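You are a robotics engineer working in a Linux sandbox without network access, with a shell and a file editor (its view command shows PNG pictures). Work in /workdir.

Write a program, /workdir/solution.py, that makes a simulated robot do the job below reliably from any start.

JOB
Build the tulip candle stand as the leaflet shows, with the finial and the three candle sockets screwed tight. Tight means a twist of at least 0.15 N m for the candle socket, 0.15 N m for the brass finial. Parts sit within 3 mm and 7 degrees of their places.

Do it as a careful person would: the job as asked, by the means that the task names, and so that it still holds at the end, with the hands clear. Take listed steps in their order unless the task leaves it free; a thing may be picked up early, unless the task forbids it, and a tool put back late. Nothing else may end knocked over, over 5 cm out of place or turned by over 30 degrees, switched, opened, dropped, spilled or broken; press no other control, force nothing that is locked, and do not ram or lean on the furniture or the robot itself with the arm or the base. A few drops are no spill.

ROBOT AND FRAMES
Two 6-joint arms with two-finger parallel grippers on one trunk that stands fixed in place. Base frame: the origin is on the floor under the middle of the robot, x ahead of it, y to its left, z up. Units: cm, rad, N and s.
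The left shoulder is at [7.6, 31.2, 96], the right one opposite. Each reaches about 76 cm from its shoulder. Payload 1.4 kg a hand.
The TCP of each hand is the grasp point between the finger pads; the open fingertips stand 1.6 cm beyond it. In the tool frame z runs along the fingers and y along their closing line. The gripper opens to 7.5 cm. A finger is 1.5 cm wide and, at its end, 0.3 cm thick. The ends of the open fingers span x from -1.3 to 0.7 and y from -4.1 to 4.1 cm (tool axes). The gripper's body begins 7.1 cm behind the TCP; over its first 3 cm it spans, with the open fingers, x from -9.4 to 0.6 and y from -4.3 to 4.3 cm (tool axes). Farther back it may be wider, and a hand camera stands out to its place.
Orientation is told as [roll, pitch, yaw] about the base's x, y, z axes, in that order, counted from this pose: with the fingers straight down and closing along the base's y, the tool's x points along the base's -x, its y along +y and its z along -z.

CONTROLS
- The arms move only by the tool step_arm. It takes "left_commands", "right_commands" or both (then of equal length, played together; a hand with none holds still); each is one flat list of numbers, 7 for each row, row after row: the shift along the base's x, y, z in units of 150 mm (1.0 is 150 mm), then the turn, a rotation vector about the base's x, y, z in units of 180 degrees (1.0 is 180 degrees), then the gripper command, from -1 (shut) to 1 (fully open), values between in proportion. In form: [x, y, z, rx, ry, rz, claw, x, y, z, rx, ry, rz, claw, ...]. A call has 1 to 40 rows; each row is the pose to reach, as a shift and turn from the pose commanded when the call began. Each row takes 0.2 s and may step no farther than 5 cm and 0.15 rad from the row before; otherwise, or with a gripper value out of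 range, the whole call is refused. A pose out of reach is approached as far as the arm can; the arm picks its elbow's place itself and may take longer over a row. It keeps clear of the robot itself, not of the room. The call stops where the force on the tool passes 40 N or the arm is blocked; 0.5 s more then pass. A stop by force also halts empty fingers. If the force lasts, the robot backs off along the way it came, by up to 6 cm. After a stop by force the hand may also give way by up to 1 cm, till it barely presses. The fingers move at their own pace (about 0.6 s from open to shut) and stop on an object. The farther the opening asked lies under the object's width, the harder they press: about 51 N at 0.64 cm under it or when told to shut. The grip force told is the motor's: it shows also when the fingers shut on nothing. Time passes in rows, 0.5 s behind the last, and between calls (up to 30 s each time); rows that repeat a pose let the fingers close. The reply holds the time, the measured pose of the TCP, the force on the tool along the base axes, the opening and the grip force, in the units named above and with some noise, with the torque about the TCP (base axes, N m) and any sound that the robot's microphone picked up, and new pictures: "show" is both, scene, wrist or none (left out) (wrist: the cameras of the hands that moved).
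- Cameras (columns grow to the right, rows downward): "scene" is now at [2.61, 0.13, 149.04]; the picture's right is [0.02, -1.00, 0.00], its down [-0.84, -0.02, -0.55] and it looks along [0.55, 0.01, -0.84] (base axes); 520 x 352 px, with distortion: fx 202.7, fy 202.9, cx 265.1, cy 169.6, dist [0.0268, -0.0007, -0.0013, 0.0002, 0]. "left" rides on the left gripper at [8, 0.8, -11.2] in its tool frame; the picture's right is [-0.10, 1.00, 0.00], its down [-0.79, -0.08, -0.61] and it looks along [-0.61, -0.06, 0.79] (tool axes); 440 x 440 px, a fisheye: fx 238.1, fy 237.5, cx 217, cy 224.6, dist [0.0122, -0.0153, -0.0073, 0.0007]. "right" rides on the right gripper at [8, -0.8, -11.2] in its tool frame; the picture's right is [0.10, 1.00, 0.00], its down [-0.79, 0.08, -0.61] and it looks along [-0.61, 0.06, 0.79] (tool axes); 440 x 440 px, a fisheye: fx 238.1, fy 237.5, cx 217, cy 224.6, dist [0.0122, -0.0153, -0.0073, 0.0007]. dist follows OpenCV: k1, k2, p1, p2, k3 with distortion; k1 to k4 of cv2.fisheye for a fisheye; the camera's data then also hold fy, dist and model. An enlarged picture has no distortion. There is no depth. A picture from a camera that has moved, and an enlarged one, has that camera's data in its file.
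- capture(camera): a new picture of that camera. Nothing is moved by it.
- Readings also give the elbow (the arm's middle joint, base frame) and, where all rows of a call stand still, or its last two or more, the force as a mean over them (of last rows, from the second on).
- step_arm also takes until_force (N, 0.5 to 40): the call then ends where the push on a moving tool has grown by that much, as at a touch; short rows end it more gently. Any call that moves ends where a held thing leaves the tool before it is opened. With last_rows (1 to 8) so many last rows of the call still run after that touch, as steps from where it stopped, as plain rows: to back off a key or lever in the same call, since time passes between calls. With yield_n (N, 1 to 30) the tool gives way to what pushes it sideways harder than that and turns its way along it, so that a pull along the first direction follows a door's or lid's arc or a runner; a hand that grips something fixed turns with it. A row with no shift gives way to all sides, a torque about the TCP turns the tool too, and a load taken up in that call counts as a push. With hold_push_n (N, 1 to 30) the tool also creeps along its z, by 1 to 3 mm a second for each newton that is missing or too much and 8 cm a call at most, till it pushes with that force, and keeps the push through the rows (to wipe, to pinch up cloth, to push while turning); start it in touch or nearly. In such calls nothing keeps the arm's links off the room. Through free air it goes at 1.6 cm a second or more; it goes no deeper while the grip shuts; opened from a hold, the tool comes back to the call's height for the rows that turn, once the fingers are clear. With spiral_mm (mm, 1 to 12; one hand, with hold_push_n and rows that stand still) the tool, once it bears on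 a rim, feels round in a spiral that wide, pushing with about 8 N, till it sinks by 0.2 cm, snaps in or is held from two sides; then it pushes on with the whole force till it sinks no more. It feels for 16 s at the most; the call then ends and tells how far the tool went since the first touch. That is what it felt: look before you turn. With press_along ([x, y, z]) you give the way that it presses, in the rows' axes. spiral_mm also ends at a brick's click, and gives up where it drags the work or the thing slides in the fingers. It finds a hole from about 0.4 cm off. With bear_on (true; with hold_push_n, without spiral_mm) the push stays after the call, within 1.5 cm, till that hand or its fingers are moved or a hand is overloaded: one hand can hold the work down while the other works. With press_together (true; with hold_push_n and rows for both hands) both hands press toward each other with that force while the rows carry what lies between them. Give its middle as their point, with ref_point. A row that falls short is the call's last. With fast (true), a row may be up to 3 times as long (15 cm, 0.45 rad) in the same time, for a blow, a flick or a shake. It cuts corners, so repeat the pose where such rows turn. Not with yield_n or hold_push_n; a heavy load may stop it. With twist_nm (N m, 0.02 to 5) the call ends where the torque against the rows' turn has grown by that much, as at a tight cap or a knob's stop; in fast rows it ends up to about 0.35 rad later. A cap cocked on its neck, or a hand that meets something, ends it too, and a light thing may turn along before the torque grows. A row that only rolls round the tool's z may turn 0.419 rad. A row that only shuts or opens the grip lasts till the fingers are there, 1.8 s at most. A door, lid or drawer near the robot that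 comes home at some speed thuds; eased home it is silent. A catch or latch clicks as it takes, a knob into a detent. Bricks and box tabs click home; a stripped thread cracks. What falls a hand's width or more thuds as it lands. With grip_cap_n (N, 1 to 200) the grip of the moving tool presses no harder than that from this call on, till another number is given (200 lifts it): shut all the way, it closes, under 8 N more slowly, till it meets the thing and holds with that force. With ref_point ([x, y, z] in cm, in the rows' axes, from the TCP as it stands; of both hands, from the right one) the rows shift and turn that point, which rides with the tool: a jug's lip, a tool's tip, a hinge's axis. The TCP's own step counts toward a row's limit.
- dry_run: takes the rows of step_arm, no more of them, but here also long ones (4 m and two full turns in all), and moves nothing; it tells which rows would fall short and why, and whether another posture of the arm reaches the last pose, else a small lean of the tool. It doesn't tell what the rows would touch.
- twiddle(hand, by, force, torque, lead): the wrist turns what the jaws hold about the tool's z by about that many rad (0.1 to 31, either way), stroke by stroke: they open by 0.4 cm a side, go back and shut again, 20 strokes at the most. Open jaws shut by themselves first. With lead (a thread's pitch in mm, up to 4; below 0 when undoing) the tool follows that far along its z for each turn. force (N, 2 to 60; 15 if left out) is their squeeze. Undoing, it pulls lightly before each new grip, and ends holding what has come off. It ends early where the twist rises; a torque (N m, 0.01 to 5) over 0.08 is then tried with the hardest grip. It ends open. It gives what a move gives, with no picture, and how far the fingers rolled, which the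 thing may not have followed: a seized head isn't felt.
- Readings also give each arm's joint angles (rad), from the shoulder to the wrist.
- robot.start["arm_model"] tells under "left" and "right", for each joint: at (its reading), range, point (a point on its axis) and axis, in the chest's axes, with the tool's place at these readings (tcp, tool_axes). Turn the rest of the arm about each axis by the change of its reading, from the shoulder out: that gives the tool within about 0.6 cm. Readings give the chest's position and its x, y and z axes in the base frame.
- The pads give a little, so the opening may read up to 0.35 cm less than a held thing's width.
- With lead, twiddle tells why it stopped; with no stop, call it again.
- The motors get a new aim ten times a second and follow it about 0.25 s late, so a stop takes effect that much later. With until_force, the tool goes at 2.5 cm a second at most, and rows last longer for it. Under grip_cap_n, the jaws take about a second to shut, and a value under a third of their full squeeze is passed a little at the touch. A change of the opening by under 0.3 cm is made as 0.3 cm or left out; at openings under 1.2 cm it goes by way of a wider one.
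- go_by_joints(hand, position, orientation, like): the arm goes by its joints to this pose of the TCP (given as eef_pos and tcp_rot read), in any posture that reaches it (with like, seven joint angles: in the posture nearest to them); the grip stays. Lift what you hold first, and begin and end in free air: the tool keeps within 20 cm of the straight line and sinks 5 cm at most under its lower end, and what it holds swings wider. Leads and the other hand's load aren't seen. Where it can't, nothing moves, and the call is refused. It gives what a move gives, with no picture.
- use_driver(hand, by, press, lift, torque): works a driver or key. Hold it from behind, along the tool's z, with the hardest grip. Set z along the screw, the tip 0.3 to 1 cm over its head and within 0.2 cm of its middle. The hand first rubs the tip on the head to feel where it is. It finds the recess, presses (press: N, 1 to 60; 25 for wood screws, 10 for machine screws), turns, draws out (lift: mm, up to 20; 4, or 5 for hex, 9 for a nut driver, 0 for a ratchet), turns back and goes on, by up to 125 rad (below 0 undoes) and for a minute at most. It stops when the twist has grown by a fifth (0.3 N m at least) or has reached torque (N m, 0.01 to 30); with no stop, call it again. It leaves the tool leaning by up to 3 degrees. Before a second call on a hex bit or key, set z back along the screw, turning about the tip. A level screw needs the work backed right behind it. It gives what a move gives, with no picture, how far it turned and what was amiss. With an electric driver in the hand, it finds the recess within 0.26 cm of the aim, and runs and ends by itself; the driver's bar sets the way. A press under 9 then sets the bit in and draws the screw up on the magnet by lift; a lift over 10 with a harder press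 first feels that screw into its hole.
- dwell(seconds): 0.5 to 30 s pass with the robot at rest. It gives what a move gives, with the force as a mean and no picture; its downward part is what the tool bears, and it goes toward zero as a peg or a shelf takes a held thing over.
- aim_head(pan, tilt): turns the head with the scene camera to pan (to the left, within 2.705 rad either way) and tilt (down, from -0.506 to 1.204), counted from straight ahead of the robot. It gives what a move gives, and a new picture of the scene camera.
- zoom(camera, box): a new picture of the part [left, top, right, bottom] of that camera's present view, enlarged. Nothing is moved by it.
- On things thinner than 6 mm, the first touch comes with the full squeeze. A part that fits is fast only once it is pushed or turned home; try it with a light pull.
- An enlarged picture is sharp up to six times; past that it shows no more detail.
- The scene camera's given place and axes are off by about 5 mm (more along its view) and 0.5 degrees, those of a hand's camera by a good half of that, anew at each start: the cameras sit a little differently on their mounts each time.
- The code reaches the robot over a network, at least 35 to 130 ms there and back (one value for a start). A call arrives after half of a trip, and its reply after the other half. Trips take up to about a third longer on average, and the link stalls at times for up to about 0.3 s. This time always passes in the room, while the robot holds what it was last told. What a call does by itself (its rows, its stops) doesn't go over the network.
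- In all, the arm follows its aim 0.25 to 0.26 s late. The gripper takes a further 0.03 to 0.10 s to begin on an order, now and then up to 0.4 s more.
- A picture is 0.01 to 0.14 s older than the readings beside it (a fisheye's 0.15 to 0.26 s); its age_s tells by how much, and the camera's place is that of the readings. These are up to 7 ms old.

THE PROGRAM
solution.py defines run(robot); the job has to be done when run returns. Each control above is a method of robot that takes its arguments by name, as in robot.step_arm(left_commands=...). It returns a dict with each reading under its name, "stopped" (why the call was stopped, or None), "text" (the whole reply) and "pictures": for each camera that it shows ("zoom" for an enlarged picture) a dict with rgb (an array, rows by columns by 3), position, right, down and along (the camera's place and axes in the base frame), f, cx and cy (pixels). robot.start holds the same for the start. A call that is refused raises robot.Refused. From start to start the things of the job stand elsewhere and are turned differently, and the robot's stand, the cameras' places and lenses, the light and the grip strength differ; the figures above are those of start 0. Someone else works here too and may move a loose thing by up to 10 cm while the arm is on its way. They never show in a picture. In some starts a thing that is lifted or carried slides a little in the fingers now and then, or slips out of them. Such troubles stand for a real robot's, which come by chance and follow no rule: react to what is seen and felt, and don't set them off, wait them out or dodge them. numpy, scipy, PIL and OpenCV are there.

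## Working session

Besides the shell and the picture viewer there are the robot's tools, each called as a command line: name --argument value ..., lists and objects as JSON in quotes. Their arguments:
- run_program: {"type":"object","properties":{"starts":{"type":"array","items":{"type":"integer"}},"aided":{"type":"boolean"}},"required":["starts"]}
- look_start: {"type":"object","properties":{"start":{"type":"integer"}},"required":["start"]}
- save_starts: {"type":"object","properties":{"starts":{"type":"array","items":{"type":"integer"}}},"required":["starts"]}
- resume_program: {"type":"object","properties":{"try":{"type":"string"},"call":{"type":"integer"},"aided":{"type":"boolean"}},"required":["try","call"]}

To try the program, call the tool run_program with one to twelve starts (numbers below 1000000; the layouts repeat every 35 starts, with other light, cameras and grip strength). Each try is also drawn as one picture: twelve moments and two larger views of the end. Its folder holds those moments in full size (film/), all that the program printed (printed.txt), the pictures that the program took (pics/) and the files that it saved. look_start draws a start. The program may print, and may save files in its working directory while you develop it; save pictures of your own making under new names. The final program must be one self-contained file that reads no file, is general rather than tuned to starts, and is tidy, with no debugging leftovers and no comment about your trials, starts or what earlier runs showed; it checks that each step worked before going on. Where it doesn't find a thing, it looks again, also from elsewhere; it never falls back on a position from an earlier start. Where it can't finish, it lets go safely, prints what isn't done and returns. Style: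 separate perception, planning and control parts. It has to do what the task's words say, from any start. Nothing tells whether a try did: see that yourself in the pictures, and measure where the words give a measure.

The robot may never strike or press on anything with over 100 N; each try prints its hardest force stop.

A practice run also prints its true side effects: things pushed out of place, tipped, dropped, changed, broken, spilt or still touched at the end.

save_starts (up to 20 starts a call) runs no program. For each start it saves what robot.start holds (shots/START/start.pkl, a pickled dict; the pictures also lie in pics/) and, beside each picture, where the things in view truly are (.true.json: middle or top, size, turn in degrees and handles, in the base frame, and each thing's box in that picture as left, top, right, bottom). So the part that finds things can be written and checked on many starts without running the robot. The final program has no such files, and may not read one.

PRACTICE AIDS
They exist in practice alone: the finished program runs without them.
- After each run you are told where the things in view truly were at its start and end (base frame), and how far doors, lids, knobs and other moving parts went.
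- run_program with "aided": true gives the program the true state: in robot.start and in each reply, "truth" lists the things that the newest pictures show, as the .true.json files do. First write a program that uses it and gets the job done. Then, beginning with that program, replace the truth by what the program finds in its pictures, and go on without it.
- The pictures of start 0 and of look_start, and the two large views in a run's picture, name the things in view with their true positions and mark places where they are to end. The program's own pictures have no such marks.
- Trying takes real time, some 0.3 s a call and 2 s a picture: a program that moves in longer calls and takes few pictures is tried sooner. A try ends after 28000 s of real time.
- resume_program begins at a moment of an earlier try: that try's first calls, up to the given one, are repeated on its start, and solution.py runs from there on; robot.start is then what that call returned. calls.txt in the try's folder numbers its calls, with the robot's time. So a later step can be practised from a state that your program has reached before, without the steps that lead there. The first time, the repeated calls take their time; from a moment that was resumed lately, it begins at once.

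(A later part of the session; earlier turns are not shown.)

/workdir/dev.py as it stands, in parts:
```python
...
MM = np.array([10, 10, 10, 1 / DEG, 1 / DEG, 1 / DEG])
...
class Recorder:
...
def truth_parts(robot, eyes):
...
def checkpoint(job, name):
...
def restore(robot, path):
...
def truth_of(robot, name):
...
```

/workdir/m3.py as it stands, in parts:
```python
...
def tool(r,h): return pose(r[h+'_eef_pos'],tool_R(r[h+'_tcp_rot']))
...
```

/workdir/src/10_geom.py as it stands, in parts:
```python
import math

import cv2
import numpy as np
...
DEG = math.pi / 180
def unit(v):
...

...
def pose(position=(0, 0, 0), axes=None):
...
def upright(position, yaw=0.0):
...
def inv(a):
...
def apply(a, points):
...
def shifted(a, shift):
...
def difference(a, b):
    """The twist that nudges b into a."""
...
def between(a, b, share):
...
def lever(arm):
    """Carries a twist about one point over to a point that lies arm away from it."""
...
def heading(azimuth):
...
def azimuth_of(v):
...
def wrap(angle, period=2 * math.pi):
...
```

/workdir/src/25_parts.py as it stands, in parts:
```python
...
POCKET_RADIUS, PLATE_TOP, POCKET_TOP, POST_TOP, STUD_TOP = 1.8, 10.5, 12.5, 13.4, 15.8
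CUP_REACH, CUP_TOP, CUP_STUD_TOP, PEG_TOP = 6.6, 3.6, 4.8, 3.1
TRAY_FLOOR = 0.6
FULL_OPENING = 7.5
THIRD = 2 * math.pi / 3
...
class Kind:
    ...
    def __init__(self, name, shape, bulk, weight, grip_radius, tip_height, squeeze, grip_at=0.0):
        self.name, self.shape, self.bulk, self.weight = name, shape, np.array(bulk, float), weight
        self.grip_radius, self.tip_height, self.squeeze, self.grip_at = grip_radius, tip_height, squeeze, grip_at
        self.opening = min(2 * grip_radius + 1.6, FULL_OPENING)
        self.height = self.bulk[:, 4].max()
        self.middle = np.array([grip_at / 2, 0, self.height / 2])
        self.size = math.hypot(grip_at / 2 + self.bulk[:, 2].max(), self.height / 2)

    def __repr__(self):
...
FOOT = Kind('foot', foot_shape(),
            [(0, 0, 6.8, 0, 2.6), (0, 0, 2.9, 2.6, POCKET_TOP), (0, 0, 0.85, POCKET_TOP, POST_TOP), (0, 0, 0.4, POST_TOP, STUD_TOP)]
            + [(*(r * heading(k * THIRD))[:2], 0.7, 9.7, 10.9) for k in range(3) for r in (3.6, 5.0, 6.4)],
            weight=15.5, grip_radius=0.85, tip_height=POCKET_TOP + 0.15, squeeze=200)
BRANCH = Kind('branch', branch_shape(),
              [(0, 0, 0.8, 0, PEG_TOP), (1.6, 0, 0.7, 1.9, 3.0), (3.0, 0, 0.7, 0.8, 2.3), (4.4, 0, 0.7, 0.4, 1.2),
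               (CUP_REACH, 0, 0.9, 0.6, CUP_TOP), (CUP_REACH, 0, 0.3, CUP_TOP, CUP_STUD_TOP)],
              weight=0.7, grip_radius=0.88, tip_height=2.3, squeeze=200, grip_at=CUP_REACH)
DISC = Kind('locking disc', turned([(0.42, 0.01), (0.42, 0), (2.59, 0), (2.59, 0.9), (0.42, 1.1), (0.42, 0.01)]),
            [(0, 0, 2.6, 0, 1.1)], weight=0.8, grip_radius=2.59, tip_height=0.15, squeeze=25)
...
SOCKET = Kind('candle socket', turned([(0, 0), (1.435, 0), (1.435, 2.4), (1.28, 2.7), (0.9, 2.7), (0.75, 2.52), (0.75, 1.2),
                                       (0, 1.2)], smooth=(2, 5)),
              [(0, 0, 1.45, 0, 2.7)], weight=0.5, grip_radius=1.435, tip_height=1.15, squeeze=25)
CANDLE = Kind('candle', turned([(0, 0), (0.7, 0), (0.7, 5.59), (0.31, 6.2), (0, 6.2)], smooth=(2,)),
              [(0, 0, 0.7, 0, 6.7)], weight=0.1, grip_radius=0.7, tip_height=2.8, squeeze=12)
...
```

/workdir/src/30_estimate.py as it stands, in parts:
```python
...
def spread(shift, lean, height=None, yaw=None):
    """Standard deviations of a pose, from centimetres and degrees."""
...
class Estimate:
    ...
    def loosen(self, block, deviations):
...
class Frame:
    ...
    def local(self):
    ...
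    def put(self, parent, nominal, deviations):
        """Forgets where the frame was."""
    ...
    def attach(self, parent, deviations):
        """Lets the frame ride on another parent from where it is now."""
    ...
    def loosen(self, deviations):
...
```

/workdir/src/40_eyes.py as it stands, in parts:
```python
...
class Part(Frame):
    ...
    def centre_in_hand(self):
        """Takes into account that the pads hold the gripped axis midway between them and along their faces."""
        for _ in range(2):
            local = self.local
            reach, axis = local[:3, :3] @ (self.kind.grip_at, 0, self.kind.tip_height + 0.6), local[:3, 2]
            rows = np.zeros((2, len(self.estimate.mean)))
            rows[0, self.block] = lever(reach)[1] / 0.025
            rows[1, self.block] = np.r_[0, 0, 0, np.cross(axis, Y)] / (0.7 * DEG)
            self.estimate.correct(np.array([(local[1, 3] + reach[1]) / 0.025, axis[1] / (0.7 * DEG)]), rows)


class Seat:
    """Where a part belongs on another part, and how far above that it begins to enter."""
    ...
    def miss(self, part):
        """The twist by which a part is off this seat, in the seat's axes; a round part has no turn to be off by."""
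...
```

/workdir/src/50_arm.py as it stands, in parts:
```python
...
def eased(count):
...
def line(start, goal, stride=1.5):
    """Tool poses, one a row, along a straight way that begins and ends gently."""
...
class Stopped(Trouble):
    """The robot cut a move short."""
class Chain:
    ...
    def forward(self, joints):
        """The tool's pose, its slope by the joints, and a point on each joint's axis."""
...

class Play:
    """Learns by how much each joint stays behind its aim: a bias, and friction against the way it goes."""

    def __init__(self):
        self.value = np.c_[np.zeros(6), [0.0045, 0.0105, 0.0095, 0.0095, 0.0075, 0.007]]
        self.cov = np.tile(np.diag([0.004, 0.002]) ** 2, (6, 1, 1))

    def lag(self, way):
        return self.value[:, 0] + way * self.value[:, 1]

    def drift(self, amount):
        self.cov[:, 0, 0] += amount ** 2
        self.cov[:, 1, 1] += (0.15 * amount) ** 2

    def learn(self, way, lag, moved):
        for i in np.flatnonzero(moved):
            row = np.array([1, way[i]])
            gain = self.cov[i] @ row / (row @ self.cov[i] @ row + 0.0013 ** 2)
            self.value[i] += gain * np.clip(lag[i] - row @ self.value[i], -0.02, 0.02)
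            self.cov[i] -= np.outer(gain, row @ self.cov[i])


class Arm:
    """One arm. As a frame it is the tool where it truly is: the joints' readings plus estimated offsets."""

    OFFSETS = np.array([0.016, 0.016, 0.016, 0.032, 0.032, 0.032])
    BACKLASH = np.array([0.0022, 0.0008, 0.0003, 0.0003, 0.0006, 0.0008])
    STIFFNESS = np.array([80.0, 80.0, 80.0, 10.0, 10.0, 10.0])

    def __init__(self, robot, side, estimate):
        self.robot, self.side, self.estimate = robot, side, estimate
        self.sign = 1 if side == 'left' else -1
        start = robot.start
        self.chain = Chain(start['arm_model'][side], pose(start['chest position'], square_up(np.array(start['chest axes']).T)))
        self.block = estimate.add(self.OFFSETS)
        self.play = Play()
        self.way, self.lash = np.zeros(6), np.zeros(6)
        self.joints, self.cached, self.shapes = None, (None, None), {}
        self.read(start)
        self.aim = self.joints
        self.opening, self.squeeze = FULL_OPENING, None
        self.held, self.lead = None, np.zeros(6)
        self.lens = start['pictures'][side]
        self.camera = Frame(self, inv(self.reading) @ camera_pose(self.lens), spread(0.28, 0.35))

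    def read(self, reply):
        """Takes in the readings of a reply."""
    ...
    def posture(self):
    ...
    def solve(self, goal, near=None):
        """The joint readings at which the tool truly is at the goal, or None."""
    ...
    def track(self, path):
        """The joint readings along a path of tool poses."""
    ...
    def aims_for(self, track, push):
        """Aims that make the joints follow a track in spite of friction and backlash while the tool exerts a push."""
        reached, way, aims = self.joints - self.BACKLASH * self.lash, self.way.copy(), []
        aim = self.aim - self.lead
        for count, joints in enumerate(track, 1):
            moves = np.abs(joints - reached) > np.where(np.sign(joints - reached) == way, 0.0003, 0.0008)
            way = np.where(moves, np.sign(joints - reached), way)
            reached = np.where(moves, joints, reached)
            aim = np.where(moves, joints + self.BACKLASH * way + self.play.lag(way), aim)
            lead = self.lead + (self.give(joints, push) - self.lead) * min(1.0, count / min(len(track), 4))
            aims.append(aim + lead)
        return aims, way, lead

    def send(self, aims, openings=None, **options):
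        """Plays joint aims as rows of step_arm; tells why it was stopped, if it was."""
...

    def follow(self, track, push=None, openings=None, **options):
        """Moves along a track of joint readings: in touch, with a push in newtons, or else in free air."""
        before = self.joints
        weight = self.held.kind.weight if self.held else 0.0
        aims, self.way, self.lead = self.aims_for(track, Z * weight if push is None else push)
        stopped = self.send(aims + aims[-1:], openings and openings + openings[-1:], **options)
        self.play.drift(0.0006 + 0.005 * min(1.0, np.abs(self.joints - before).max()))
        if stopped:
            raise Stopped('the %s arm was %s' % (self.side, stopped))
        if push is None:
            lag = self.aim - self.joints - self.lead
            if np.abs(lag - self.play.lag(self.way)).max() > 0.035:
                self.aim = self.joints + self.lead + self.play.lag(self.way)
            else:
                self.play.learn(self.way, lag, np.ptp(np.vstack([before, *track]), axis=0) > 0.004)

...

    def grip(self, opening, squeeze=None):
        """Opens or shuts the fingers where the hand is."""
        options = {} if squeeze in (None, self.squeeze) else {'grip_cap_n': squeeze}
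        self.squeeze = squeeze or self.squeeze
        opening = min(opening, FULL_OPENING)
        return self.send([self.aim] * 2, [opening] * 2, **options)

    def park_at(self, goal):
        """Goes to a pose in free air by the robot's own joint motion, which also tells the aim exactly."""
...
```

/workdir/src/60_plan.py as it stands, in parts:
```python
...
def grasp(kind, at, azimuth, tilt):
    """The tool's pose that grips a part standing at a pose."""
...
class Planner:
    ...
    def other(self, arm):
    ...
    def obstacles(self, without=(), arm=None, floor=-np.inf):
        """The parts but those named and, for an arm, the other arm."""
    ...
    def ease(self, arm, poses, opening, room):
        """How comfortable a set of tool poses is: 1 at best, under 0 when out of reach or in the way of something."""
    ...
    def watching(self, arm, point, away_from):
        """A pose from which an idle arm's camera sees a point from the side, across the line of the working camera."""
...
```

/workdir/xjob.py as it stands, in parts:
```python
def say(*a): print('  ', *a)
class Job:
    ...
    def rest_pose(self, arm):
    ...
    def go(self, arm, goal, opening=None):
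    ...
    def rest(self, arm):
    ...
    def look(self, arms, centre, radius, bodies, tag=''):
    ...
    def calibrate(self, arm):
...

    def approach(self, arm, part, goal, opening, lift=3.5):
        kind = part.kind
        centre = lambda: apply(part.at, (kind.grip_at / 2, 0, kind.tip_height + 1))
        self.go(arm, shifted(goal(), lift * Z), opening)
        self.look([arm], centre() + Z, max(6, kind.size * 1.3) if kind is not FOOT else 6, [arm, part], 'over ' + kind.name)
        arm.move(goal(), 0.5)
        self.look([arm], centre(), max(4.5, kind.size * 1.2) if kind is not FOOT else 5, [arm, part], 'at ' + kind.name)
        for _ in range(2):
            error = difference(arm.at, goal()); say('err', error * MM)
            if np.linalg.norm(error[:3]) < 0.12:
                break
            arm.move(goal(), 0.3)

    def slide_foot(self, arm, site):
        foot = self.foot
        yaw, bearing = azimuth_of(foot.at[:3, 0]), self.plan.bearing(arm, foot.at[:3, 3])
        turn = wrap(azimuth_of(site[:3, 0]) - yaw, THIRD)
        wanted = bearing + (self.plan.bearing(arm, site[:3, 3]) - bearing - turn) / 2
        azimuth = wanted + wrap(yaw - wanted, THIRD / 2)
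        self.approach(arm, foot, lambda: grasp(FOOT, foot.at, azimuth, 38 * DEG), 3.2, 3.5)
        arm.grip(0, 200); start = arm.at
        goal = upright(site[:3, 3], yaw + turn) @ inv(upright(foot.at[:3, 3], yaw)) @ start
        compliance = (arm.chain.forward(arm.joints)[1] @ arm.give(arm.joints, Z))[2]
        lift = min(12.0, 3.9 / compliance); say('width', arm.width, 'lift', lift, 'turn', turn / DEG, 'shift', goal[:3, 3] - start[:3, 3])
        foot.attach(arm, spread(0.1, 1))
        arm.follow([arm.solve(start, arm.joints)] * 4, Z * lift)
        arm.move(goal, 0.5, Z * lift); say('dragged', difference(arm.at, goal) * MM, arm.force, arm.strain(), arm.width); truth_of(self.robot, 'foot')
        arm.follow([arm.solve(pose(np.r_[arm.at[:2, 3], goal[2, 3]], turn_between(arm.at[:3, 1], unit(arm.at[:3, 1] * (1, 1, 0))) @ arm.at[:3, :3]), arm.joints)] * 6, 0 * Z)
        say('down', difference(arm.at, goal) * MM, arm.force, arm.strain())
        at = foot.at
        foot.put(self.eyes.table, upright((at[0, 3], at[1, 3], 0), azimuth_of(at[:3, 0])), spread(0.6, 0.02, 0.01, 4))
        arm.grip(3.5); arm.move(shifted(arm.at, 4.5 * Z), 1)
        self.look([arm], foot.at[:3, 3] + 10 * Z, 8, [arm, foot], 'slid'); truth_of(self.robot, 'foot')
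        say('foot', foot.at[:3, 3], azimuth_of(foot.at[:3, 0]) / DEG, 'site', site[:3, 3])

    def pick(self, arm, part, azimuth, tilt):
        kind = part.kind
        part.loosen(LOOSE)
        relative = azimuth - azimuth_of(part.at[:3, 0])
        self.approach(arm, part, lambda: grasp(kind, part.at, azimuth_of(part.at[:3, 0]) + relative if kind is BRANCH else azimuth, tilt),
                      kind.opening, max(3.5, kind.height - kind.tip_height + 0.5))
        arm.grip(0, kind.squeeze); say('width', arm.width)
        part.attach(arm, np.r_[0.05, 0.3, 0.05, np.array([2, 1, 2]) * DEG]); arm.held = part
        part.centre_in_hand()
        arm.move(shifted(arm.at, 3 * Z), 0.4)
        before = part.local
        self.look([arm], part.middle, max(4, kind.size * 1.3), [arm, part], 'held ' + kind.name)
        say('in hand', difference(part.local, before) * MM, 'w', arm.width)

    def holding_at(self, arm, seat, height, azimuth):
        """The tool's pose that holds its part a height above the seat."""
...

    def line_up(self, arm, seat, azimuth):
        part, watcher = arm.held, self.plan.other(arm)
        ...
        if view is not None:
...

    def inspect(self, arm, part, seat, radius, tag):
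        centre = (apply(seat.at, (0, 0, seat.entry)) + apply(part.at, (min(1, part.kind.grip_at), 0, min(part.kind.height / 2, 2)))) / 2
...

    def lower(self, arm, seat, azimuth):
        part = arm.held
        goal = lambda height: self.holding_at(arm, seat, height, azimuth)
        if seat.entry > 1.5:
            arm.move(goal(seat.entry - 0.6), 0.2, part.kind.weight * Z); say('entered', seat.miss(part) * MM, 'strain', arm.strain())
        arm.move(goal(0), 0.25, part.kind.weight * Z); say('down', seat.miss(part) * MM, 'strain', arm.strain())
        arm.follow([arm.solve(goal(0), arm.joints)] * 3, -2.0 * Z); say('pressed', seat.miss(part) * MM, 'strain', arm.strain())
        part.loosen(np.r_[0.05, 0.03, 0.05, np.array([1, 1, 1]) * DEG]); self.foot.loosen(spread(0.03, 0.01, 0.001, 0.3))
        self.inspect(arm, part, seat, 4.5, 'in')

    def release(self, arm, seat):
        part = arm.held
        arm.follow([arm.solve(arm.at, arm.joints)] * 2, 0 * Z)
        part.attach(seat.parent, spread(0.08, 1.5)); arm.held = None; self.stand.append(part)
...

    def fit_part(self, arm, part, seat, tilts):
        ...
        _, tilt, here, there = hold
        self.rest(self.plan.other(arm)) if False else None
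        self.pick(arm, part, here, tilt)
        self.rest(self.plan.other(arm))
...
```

```bash
cd /workdir && python - <<'E'
s=open('src/25_parts.py').read()
s=s.replace("""        self.middle = np.array([grip_at / 2, 0, self.height / 2])
        self.size = math.hypot(grip_at / 2 + self.bulk[:, 2].max(), self.height / 2)
""","""        back, front = np.min(self.bulk[:, 0] - self.bulk[:, 2]), np.max(self.bulk[:, 0] + self.bulk[:, 2])
        self.middle = np.array([(back + front) / 2, 0, self.height / 2])
        self.size = math.hypot(front - back, self.height) / 2
        self.grip_point = np.array([grip_at, 0, tip_height + 0.6])
""")
s=s.replace("weight=15.5, grip_radius=0.85, tip_height=POCKET_TOP + 0.15, squeeze=200)","weight=17.0, grip_radius=0.48, tip_height=10.0, squeeze=200, grip_at=6.46)")
s=s.replace("weight=0.7, grip_radius=0.88","weight=0.8, grip_radius=0.88")
open('src/25_parts.py','w').write(s)
s=open('src/40_eyes.py').read()
s=s.replace("local[:3, :3] @ (self.kind.grip_at, 0, self.kind.tip_height + 0.6), local","local[:3, :3] @ self.kind.grip_point, local")
open('src/40_eyes.py','w').write(s)

s=open('src/50_arm.py').read()
old=s[s.index("class Play:"):s.index("class Arm:")]
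new='''class Play:
    """Learns by how much each joint stays behind its aim: a bias, and friction against the way it goes."""

    GROWTH_WITH_REACH = np.array([0, 0.00026, 0, 0, 0, 0])

    def __init__(self, chain):
        self.chain = chain
        self.value = np.c_[[0, -0.002, -0.001, 0, 0, 0], [0.0045, 0.004, 0.0085, 0.008, 0.0075, 0.007]]
        self.cov = np.tile(np.diag([0.004, 0.0025]) ** 2, (6, 1, 1))

    def lag(self, way, joints):
        reach = np.linalg.norm((self.chain.forward(joints)[0][:3, 3] - self.chain.base)[:2])
        return self.value[:, 0] + way * (self.value[:, 1] + self.GROWTH_WITH_REACH * reach)

    def drift(self, amount):
        self.cov[:, 0, 0] += amount ** 2
        self.cov[:, 1, 1] += (0.3 * amount) ** 2

    def learn(self, way, surprise, moved):
        for i in np.flatnonzero(moved):
            row = np.array([1, way[i]])
            gain = self.cov[i] @ row / (row @ self.cov[i] @ row + 0.002 ** 2)
            self.value[i] += gain * np.clip(surprise[i], -0.02, 0.02)
            self.cov[i] -= np.outer(gain, row @ self.cov[i])


'''
s=s.replace(old,new).replace("self.play = Play()","self.play = Play(self.chain)")
s=s.replace("self.BACKLASH * way + self.play.lag(way), aim)","self.BACKLASH * way + self.play.lag(way, joints), aim)")
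old=s[s.index("    def follow(self, track"):s.index("    def grip(self")]
new='''    def play_aims(self, aims, openings=None, **options):
        stopped = self.send(aims + aims[-1:], openings and openings + openings[-1:], **options)
        if stopped:
            raise Stopped('the %s arm was %s' % (self.side, stopped))

    def follow(self, track, push=None, openings=None, **options):
        """Moves along a track of joint readings: in touch, with a push in newtons, or else in free air."""
        before = self.joints
        aims, self.way, self.lead = self.aims_for(track, self.bearing_force if push is None else push)
        self.play_aims(aims, openings, **options)
        self.play.drift(0.0005 + 0.004 * min(1.0, np.abs(self.joints - before).max()))
        if push is None:
            surprise = self.aim - self.joints - self.lead - self.play.lag(self.way, self.joints)
            if np.abs(surprise).max() > 0.05:
                self.aim = self.aim - surprise
            else:
                self.play.learn(self.way, surprise, (self.joints - before) * self.way > 0.004)

    @property
    def bearing_force(self):
        return Z * (self.held.kind.weight if self.held else 0.0)

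    def move(self, goal, stride=1.5, push=None, **options):
        self.follow(self.track(line(self.at, goal, stride)), push, **options)

    def settle(self, goal, point, weights, tolerance, tries=6):
        """Creeps to a nearby goal with the joints that promise the least weighted error at a point of the tool."""
        for attempt in range(tries + 1):
            carry = weights[:, None] * lever(self.at[:3, :3] @ point)
            error, slope = carry @ difference(goal, self.at), carry @ self.posture()[1]
            if np.linalg.norm(error) < tolerance or attempt == tries:
                print('     settled in', attempt, np.linalg.norm(error) * 10, error * 10)
                return np.linalg.norm(error) < tolerance
            lag, bias = self.aim - self.joints - self.lead, self.play.lag(0, self.joints)
            friction, options = self.play.lag(1, self.joints) - bias, []
            for count in (1, 2, 3, 4):
                for used in map(list, combinations(range(6), count)):
                    step = np.zeros(6)
                    step[used] = np.linalg.solve(slope[:, used].T @ slope[:, used] + 4 * np.eye(count), slope[:, used].T @ error)
                    slack = np.maximum(0.75 * friction - np.sign(step) * (lag - bias), 0)
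                    scatter = np.abs(np.sign(step)) * (0.001 + 0.08 * slack)
                    cost = np.sum((slope @ step - error) ** 2) + np.sum((slope * scatter) ** 2)
                    options.append((cost, step, slack))
            _, step, slack = min(options, key=lambda option: option[0])
            self.way = np.where(step != 0, np.sign(step), self.way)
            self.play_aims([self.aim + step + np.sign(step) * slack])

    def strain(self):
        """The force (N) and torque (N m) that the tool exerts, as told by how far the joints stay behind their aims."""
        slope = self.chain.forward(self.joints)[1]
        torques = self.STIFFNESS * (self.aim - self.joints - self.play.lag(self.way, self.joints))
        return np.linalg.solve(slope.T, torques) * (100, 100, 100, 1, 1, 1)

'''
s=s.replace(old,new)
open('src/50_arm.py','w').write(s)
s=open('src/10_geom.py').read()
s=s.replace("import math\n","import math\nfrom itertools import combinations\n",1)
open('src/10_geom.py','w').write(s)
E
cat >> src/60_plan.py <<'E'

    def site_cost(self, centres, yaws):
        """How awkward the cups are to reach when the foot stands at these places."""
        turns = yaws[:, None] + np.arange(3) * THIRD
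        cups = centres[:, None] + (POCKET_RADIUS + CUP_REACH) * np.stack([np.cos(turns), np.sin(turns)], axis=2)
        cost = 0
        for arm, easy in zip(self.arms, (48, 42)):
            reach = np.linalg.norm(cups - arm.chain.base[:2], axis=2)
            cost = cost + np.maximum(reach.max(axis=1) - easy, 0) ** 2 + np.maximum(29 - reach.min(axis=1), 0) ** 2
        return cost

    def choose_tow(self, foot, room_at):
        """The arm, and the foot's poses on the way, that bring it to a better place; None if it is good enough.

        Lifted a little by the end of a bracket, the foot swivels on its far edge and slides along that bracket.
        """
        centre, yaw = foot.at[:2, 3], azimuth_of(foot.at[:3, 0])
        now = self.site_cost(centre[None], np.array([yaw]))[0]
        margin = min(FOOT_RADIUS + 1.5, room_at(centre[None])[0] - 0.2)
        grid = np.meshgrid(yaw + np.arange(3) * THIRD, np.arange(-70, 71, 7) * DEG, np.arange(0, 24), np.arange(-49, 50, 7) * DEG)
        start, first, distance, second = (axis.ravel() for axis in grid)

        def place(index, shares):
            along = lambda angle: np.stack([np.cos(angle), np.sin(angle)], axis=-1)
            angle = start[index] + shares[0] * first[index]
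            heel = centre - FOOT_HEEL * along(start[index]) + shares[1] * distance[index, None] * along(angle)
            angle = angle + shares[2] * second[index]
            return heel + FOOT_HEEL * along(angle), angle

        stages = [np.clip(t - np.arange(3), 0, 1) for t in np.linspace(0, 3, 19)]
        cost = self.site_cost(*place(slice(None), (1, 1, 1))) + 4 * (first ** 2 + second ** 2) + 0.1 * distance
        for shares in stages:
            cost[room_at(place(slice(None), shares)[0]) < margin] = np.inf
        cost[np.cos(start) > 0.3] = np.inf
        level = foot.at[2, 3]
        room = self.obstacles([foot])
        for index in np.argsort(cost)[:400]:
            if cost[index] > 0.7 * now - 8:
                break
            poses = [upright((*xy, level), angle) for xy, angle in (place(index, shares) for shares in stages)]
            for arm in sorted(self.arms, key=lambda arm: -heading(start[index]) @ unit(arm.chain.base - foot.at[:3, 3])):
                for tilt in (35 * DEG, 45 * DEG, 55 * DEG):
                    tools = [grasp(FOOT, at, azimuth_of(at[:3, 0]) + math.pi, tilt) for at in poses]
                    if self.ease(arm, [shifted(tools[0], 4 * Z), *tools[::3], shifted(tools[-1], 4 * Z)], FOOT.opening, room) > 0.3:
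                        return arm, tilt, poses
        return None
E
sed -i 's/^TRAY_FLOOR = 0.6/FOOT_RADIUS, FOOT_HEEL = 6.8, 5.7\nTRAY_FLOOR = 0.6/' src/25_parts.py
python - <<'E'
s=open('/workdir/xjob.py').read()
a=s.index("    def approach("); b=s.index("    def pick(")
s=s[:a]+'''    def approach(self, arm, part, goal, opening, lift=3.5):
        kind = part.kind
        centre = lambda: apply(part.at, (kind.middle + kind.grip_point) / 2 if kind is not FOOT else (3, 0, 11))
        radius = min(kind.size, 5)
        self.go(arm, shifted(goal(), lift * Z), opening)
        self.look([arm], centre() + Z, max(6, radius * 1.3), [arm, part], 'over ' + kind.name)
        arm.move(goal(), 0.5)
        self.look([arm], centre(), max(4.5, radius * 1.2), [arm, part], 'at ' + kind.name)
        arm.settle(goal(), 0 * Z, np.array([1, 1, 0.7, 4, 4, 4]), 0.13)

    def tow(self, arm, tilt, poses):
        foot = self.foot
        turn = round(wrap(azimuth_of(poses[0][:3, 0]) - azimuth_of(foot.at[:3, 0])) / THIRD) * THIRD
        foot.nominal = foot.nominal @ upright((0, 0, 0), turn)
        self.approach(arm, foot, lambda: grasp(FOOT, foot.at, azimuth_of(foot.at[:3, 0]) + math.pi, tilt), FOOT.opening)
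        arm.grip(0, 200); start = arm.at; hold = inv(foot.at) @ start; level = start[2, 3]
        say('width', arm.width, 'tilt', tilt / DEG, arm.side, [(p[:2, 3], round(azimuth_of(p[:3, 0]) / DEG)) for p in poses[::6]])
        foot.attach(arm, spread(0.1, 1))
        arm.follow([arm.solve(start, arm.joints)] * 4, Z * 8); say('lifted', difference(arm.at, start) * MM, arm.force)
        for leg in range(3):
            legs = [p @ hold for p in poses[6 * leg:6 * leg + 7]]
            if np.abs(difference(legs[0], legs[-1])).max() < 1e-3: continue
            path = [at for a, b in zip(legs[:-1], legs[1:]) for at in (between(a, b, t) for t in np.linspace(0, 1, 1 + math.ceil(np.linalg.norm((a - b)[:3, 3]) / 0.45))[1:])]
            pull = 5 * poses[6][:3, 0] if leg == 1 else 0 * Z
            arm.follow(arm.track(path), Z * 8 + pull); say('leg', leg, difference(arm.at, path[-1]) * MM, arm.force, arm.width); truth_of(self.robot, 'foot')
        at = foot.at; flat = upright((*at[:2, 3], poses[0][2, 3]), azimuth_of(at[:3, 0]))
        arm.way = 0 * arm.way
        arm.aim, arm.lead, arm.way = arm.aim, arm.lead, arm.way
        q = arm.solve(flat @ hold, arm.joints); end = q + arm.play.lag(0, q)
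        arm.play_aims([arm.aim + (end - arm.aim) * t for t in eased(6)]); arm.lead = 0 * arm.lead
        say('down', difference(arm.at, flat @ hold) * MM, arm.force)
        at = foot.at
        foot.put(self.eyes.table, upright((at[0, 3], at[1, 3], 0), azimuth_of(at[:3, 0])), spread(0.4, 0.02, 0.01, 3))
        arm.grip(3.5); arm.move(shifted(arm.at, 4.5 * Z), 1)
        self.look([arm], foot.at[:3, 3] + 10 * Z, 8, [arm, foot], 'slid'); truth_of(self.robot, 'foot')
        say('foot', foot.at[:3, 3], azimuth_of(foot.at[:3, 0]) / DEG)

'''+s[b:]
a=s.index("    def line_up("); b=s.index("    def inspect(")
s=s[:a]+'''    def align(self, arm, seat, azimuth, height=None, tolerance=0.06, tries=6):
        part = arm.held
        height = seat.miss(part)[2] if height is None else height
        weights = np.array([1, 1, 0.25, 3.5, 3.5, 3.5 if part.kind is BRANCH else 0.3])
        return arm.settle(self.holding_at(arm, seat, height, azimuth), part.local[:3, 3], weights, tolerance, tries)

    def line_up(self, arm, seat, azimuth):
        part, watcher = arm.held, self.plan.other(arm)
        goal = lambda height: self.holding_at(arm, seat, height, azimuth)
        self.go(arm, goal(seat.entry + 1.8))
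        mouth = lambda: apply(seat.at, (0, 0, seat.entry))
        view = self.plan.watching(watcher, mouth(), arm.camera.at[:3, 3])
        self.watchers = [arm] if view is None else [arm, watcher]
        if view is not None:
            self.go(watcher, view, 7.5)
        self.inspect(arm, part, seat, 7, 'line')
        arm.move(goal(seat.entry + 1.0), 0.3); say('  1.0', seat.miss(part) * MM)
        arm.move(goal(seat.entry + 0.4), 0.3); say('  0.4', seat.miss(part) * MM)
        self.inspect(arm, part, seat, 4.5, 'line')
        self.align(arm, seat, azimuth, seat.entry + 0.3)

'''+s[b:]
a=s.index("    def lower("); b=s.index("    def release(")
s=s[:a]+'''    def lower(self, arm, seat, azimuth):
        part = arm.held
        for height in [h for h in (seat.entry - 0.4, seat.entry - 1.1) if h > 0.4] + [0]:
            arm.move(shifted(arm.at, (height - seat.miss(part)[2]) * Z), 0.25, arm.bearing_force); say('at', height, seat.miss(part) * MM)
            if height > 0:
                self.align(arm, seat, azimuth, None, 0.09, 2)
        arm.follow([arm.joints] * 3, -2.0 * Z); say('pressed', seat.miss(part) * MM, 'f', arm.force)
        part.loosen(np.r_[0.05, 0.03, 0.05, np.array([1, 1, 1]) * DEG]); self.foot.loosen(spread(0.03, 0.01, 0.001, 0.3))
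        self.inspect(arm, part, seat, 4.5, 'in')

'''+s[b:]
s=s.replace("arm.follow([arm.solve(arm.at, arm.joints)] * 2, 0 * Z)","arm.follow([arm.joints] * 2, 0 * Z)")
s=s.replace("        self.rest(self.plan.other(arm)) if False else None\n","")
s+='''
    def bring_near(self):
        P = self.P; d, s, c = P[DISC][0].at[:2, 3], P[SOCKET][0].at[:2, 3], P[CANDLE][0].at[:2, 3]
        nl = unit(P[CANDLE][1].at[:2, 3] - c)[::-1] * (1, -1); nr = unit(P[SOCKET][1].at[:2, 3] - s)[::-1] * (-1, 1)
        room_at = lambda xy: np.minimum(np.minimum((xy - d) @ nl - 4.5, (xy - s) @ nr - 4.2), xy[:, 0] - c[0] + 8)
        for _ in range(2):
            tow = self.plan.choose_tow(self.foot, room_at)
            if tow is None: break
            self.rest(self.plan.other(tow[0])); self.tow(*tow)

    def branches(self):
        foot, L = self.foot, self.left
        seats = [Seat(foot, upright((0, 0, 0), k * THIRD) @ pose((POCKET_RADIUS, 0, PLATE_TOP)), POCKET_TOP - PLATE_TOP) for k in range(3)]
        for br, wanted in zip(self.P[BRANCH], (100, -20, 220)):
            seat = min(seats, key=lambda seat: abs(wrap(azimuth_of(seat.at[:3, 0]) - wanted * DEG))); seats.remove(seat)
            self.fit_part(L, br, seat, (30, 35, 25, 40)); self.release(L, seat); truth_of(self.robot, 'branch')

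def begin(robot):
    robot = Recorder(robot)
    if robot.start['clock'] > 0: return restore(robot, open('/workdir/resume.txt').read().strip())
    job = Job(robot); job.P = P = truth_parts(robot, job.eyes); job.foot = P[FOOT][0]; job.stand.append(job.foot); job.done = []
    for arm in job.arms: arm.park_at(job.rest_pose(arm))
    job.foot.loosen(spread(3, 0.01, 0.01, 2))
    return job
def stage(job, name, work):
    if name not in job.done:
        work(); job.done.append(name); checkpoint(job, name)
'''
open('/workdir/xjob.py','w').write(s)
E
cat > x4.py <<'E'
def run(robot):
    job = begin(robot); L, R = job.arms; P = job.P; foot = job.foot
    stage(job, 'calib', lambda: (job.calibrate(L), job.rest(L), job.calibrate(R)))
    stage(job, 'foot', lambda: (job.bring_near(), job.rest(R)))
    stage(job, 'branches', job.branches)
    def disc():
        seat = Seat(foot, pose(13.6 * Z), 2.2)
        job.fit_part(L, P[DISC][0], seat, (30, 35, 25, 40)); job.release(L, seat); truth_of(job.robot, 'disc')
    stage(job, 'disc', disc)
    for arm in job.arms: job.rest(arm)
E
./mk.sh dev.py xjob.py x4.py
```

```text
(no output)
```

run_program --starts '[0,2]' --aided true

```text
start 0: the program ran to its end; ended at 329 s after 158 calls; force stops 0; side effects: none; picture: runs/011_start0/film.png
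truly, at the start (base frame, cm): candle stand foot middle [48.1, 2.4, 81.9], turned -118.0 degrees; wax pan middle [37.9, -23.6, 75.1], turned -93.0 degrees; short candle middle [36.4, 26.8, 77.7], turned -92.0 degrees; red tulip glass middle [37.4, -32.8, 79.1], turned -93.0 degrees; brass branch middle [53.9, 35.2, 77.0], turned -92.0 degrees; brass branch middle [45.4, 35.6, 77.0], turned -92.0 degrees; wax pan middle [46.5, -24.0, 75.1], turned -93.0 degrees; short candle middle [45.0, 26.5, 77.7], turned -92.0 degrees; red tulip glass middle [54.6, -33.7, 79.1], turned -93.0 degrees; red tulip glass middle [46.0, -33.3, 79.1], turned -93.0 degrees; wax pan middle [55.1, -24.4, 75.1], turned -93.0 degrees; short candle middle [53.6, 26.2, 77.7], turned -92.0 degrees; brass branch middle [36.8, 35.9, 77.0], turned -92.0 degrees; locking disc middle [47.7, 19.9, 75.1], turned -92.0 degrees; candle socket middle [38.3, -15.9, 75.9], turned -93.0 degrees; candle socket middle [46.9, -16.3, 75.9], turned -93.0 degrees
truly, at the end (base frame, cm): candle stand foot middle [38.0, -3.5, 81.9], turned -112.0 degrees; wax pan middle [37.9, -23.6, 75.1], turned -93.0 degrees; short candle middle [36.4, 26.8, 77.7], turned -92.0 degrees; red tulip glass middle [37.4, -32.8, 79.1], turned -93.0 degrees; brass branch middle [33.8, -6.7, 86.9], turned -142.0 degrees; brass branch middle [42.8, -5.4, 86.9], turned -22.0 degrees; wax pan middle [46.5, -24.0, 75.1], turned -93.0 degrees; short candle middle [45.0, 26.5, 77.7], turned -92.0 degrees; red tulip glass middle [54.6, -33.7, 79.1], turned -93.0 degrees; red tulip glass middle [46.0, -33.3, 79.1], turned -93.0 degrees; wax pan middle [55.1, -24.4, 75.1], turned -93.0 degrees; short candle middle [53.6, 26.2, 77.7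], turned -92.0 degrees; brass branch middle [37.2, 1.9, 87.7], turned 98.0 degrees; locking disc middle [37.9, -3.4, 89.2], turned 175.0 degrees; candle socket middle [38.3, -15.9, 75.9], turned -93.0 degrees; candle socket middle [46.9, -16.3, 75.9], turned -93.0 degrees
4/152,0.37/106 d0.4; branch 0.44/173,0.62/76 d0.4; branch 0.63/221,0.57/238 d0.1; left 0.67/58,0.51/45 d0.0
   miss [-0.48 -0.19 -0.29  0.36 -0.06  0.39] sd [0.11 0.24 0.11 0.42 0.14 0.27]
  truth [([33.8, -6.7, 86.9], -142.0, 0), ([42.8, -5.4, 86.9], -22.0, 0), ([37.2, 2.0, 87.8], 98.0, 7)]
== checkpoint branches at call 126
PART locking disc [  1.36  30.    10.   -81.92]
  #31 over locking disc (0.3s): left 0.75/126 d0.0; disc 0.80/185 d3.1
  #32 at locking disc (0.3s): left 0.65/108 d0.0; disc 0.79/185 d0.3
     settled in 0 0.6968476884102985 [ 0.35  0.58 -0.06  0.04 -0.03  0.13]
   width 5.04
  #33 held locking disc (0.3s): left 0.56/92 d0.0; disc 0.65/160 d0.7
   in hand [-0.62 -0.04  0.39 -0.05  0.63  0.09] w 5.04
  #34 line locking disc (1.1s): foot 0.59/413,0.57/398 d2.4; branch 0.59/118,0.56/154 d1.9; branch 0.52/248,0.58/216 d2.1; branch 0.63/245,0.56/217 d2.0; left 0.69/153,0.42/120 d0.0; disc 0.58/162,0.64/139 d0.3
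   miss [-1.92 -2.01 37.04 -0.62  0.2   0.  ] sd [0.12 0.12 0.1  0.15 0.17 2.69]
     1.0 [ 0.37  0.49 32.27 -0.05 -0.16  0.  ]
     0.4 [-0.18 -0.73 24.26 -0.16  0.12  0.  ]
  #35 line locking disc (1.0s): foot 0.67/345,0.46/191 d0.5; branch 0.52/82,0.29/116 d0.4; branch 0.54/108,0.49/216 d0.4; branch 0.64/140,0.42/86 d0.4; left 0.58/104,0.39/94 d0.0; disc 0.54/162,0.53/148 d0.0
   miss [-0.48 -0.67 24.34 -0.19  0.08  0.  ] sd [0.09 0.1  0.07 0.12 0.13 2.68]
     settled in 1 0.559911591338736 [-0.08 -0.01  0.54 -0.07 -0.08 -0.02]
   at 1.8000000000000003 [-0.23  0.74 19.66  0.15 -0.03  0.  ]
     settled in 0 0.781156067427214 [-0.64  0.44  0.    0.08  0.04 -0.02]
   at 1.1 [-0.16  0.76 13.05  0.08 -0.05  0.  ]
     settled in 0 0.7830397861603672 [-0.6   0.5   0.    0.05  0.01 -0.02]
   at 0 [ 0.22  0.62  9.96  0.14 -0.09  0.  ]
   pressed [ 0.28  0.26  8.94  0.67 -0.05  0.  ] f [-0.3  2.   7. ]
  #36 in locking disc (1.4s): foot 0.57/355,0.44/249 d2.0; branch 0.43/68,0.34/84 d1.7; branch 0.61/70,0.34/218 d1.8; branch 0.65/88,0.38/111 d1.8; left 0.66/116,0.55/74 d0.0; disc 0.11/143,0.20/142 d1.5
   miss [ 0.15  0.66  8.88  0.58 -0.39  0.  ] sd [0.18 0.19 0.12 0.31 0.32 2.86]
  #37 left locking disc (1.3s): foot 0.63/328,0.27/296 d1.4; branch 0.50/78,0.31/101 d1.2; branch 0.55/105,0.29/218 d1.3; branch 0.67/162,0.28/135 d1.3; disc 0.32/185,0.25/189 d4.0; left 0.49/76,0.36/38 d0.0
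   miss [-0.09  0.16 12.7  -1.15  0.92  0.  ] sd [0.15 0.15 0.1  0.26 0.3  3.22]
  truth [([37.9, -3.4, 89.2], 175.0, 8)]
== checkpoint disc at call 156

start 2: the program ran to its end; ended at 337 s after 181 calls; force stops 0; side effects: none; picture: runs/011_start2/film.png
truly, at the start (base frame, cm): candle stand foot middle [55.0, -0.5, 81.9], turned -97.0 degrees; wax pan middle [40.6, -26.4, 75.1], turned -90.0 degrees; short candle middle [41.7, 22.5, 77.7], turned -89.0 degrees; red tulip glass middle [40.6, -35.7, 79.1], turned -90.0 degrees; brass branch middle [58.7, 31.8, 77.0], turned -89.0 degrees; brass branch middle [50.1, 31.7, 77.0], turned -89.0 degrees; wax pan middle [49.2, -26.4, 75.1], turned -90.0 degrees; short candle middle [50.2, 22.6, 77.7], turned -89.0 degrees; red tulip glass middle [57.8, -35.6, 79.1], turned -90.0 degrees; red tulip glass middle [49.2, -35.7, 79.1], turned -90.0 degrees; wax pan middle [57.8, -26.3, 75.1], turned -90.0 degrees; short candle middle [58.8, 22.8, 77.7], turned -89.0 degrees; brass branch middle [41.5, 31.6, 77.0], turned -89.0 degrees; locking disc middle [53.3, 16.2, 75.1], turned -89.0 degrees; candle socket middle [40.5, -18.7, 75.9], turned -90.0 degrees; candle socket middle [49.1, -18.7, 75.9], turned -90.0 degrees
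truly, at the end (base frame, cm): candle stand foot middle [45.1, -4.5, 81.9], turned -119.0 degrees; wax pan middle [40.6, -26.4, 75.1], turned -90.0 degrees; short candle middle [41.7, 22.5, 77.7], turned -89.0 degrees; red tulip glass middle [40.6, -35.7, 79.1], turned -90.0 degrees; brass branch middle [40.5, -7.2, 86.9], turned -149.0 degrees; brass branch middle [59.5, -11.4, 74.8], turned 177.0 degrees; wax pan middle [49.2, -26.4, 75.1], turned -90.0 degrees; short candle middle [50.3, 22.6, 77.7], turned -89.0 degrees; red tulip glass middle [57.8, -35.6, 79.1], turned -90.0 degrees; red tulip glass middle [49.2, -35.7, 79.1], turned -90.0 degrees; wax pan middle [57.8, -26.3, 75.1], turned -90.0 degrees; short candle middle [58.8, 22.8, 77.7], turned -89.0 degrees; brass branch middle [44.9, 0.8, 86.9], turned 91.0 degrees; locking disc middle [45.0, -4.5, 88.1], turned -133.0 degrees; candle socket middle [40.5, -18.7, 75.9], turned -90.0 degrees; candle socket middle [49.1, -18.7, 75.9], turned -90.0 degrees
121,0.55/82 d1.4; branch 0.08/170,0.14/116 d1.5; branch 0.61/218,0.54/240 d0.6; left 0.57/48,0.47/41 d0.0
   miss [ 0.09  0.22 -0.23  0.73 -0.1  -0.1 ] sd [0.12 0.28 0.12 0.48 0.15 0.33]
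  truth [([40.5, -7.2, 86.9], -149.0, 0), ([59.5, -11.4, 74.8], 177.0, 85), ([44.9, 0.8, 86.9], 91.0, 0)]
== checkpoint branches at call 141
PART locking disc [  1.26  30.    10.   -29.8 ]
  #31 over locking disc (0.3s): left 0.73/119 d0.0; disc 0.22/184 d13.1
  #32 at locking disc (0.3s): left 0.66/109 d0.0; disc 0.14/154 d0.9
     settled in 0 1.1482370539201954 [ 0.56 -0.45  0.89  0.1   0.01  0.  ]
   width 5.03
  #33 held locking disc (0.3s): left 0.53/92 d0.0; disc 0.23/158 d0.5
   in hand [-0.38 -0.04 -0.36 -0.26  0.46  0.28] w 5.03
  #34 line locking disc (1.4s): foot 0.62/351,0.63/345 d3.7; branch 0.76/166,0.56/214 d3.1; branch 0.05/53,0.09/149 d3.3; branch 0.68/160,0.56/242 d3.3; left 0.79/151,0.44/101 d0.0; disc 0.26/159,0.09/133 d0.3
   miss [ 0.72  1.52 41.4  -0.38  0.24  0.  ] sd [0.2  0.17 0.17 0.35 0.37 2.69]
     1.0 [ 0.48 -0.27 32.14 -0.5   0.1   0.  ]
     0.4 [-1.72  1.03 28.36  0.14  0.16  0.  ]
  #35 line locking disc (1.0s): foot 0.50/201,0.39/164 d0.9; branch 0.68/75,0.42/114 d0.9; branch 0.08/38,0.03/88 d0.9; branch 0.65/83,0.32/132 d0.9; left 0.59/102,0.49/92 d0.0; disc 0.22/160,0.09/146 d0.1
   miss [-0.96  0.93 27.89  0.05  0.27  0.  ] sd [0.16 0.14 0.13 0.27 0.3  2.69]
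     settled in 6 0.9325433826692819 [-0.49  0.56 -0.26  0.45  0.21 -0.01]
   at 1.8000000000000003 [-0.78  3.29 16.19  1.41  0.12  0.  ]
     settled in 2 3.1278031141947267 [-2.19  2.04  0.44  0.63  0.51 -0.01]
   at 1.1 [-1.19  3.2   6.92  1.46  0.3   0.  ]
     settled in 2 3.2842915981764547 [-2.13  2.36  0.11  0.64  0.52  0.01]
   at 0 [-1.32  5.14  4.14  2.18  0.53  0.  ]
   pressed [-1.5   4.45  3.29  2.07  0.45  0.  ] f [-0.2 -1.6  7.1]
  #36 in locking disc (1.3s): foot 0.55/187,0.29/197 d3.2; branch 0.48/77,0.26/122 d2.5; branch 0.07/90,0.09/90 d2.7; branch 0.40/77,0.30/183 d2.5; left 0.65/120,0.12/101 d0.0; disc 0.23/140,0.06/137 d1.3
   miss [-3.    5.32  6.48  0.02 -0.52  0.  ] sd [0.28 0.24 0.16 0.37 0.45 2.84]
  #37 left locking disc (1.4s): foot 0.61/214,0.26/290 d2.1; branch 0.55/83,0.23/133 d1.9; branch 0.07/116,0.05/82 d2.0; branch 0.49/84,0.26/195 d1.9; disc 0.22/171,0.25/198 d1.8; left 0.55/98,0.16/96 d0.0
   miss [-1.5   6.75  4.3   0.01 -3.21  0.  ] sd [0.17 0.23 0.1  0.32 0.29 3.2 ]
  truth [([45.0, -4.5, 88.1], -133.0, 3)]
== checkpoint disc at call 179
```

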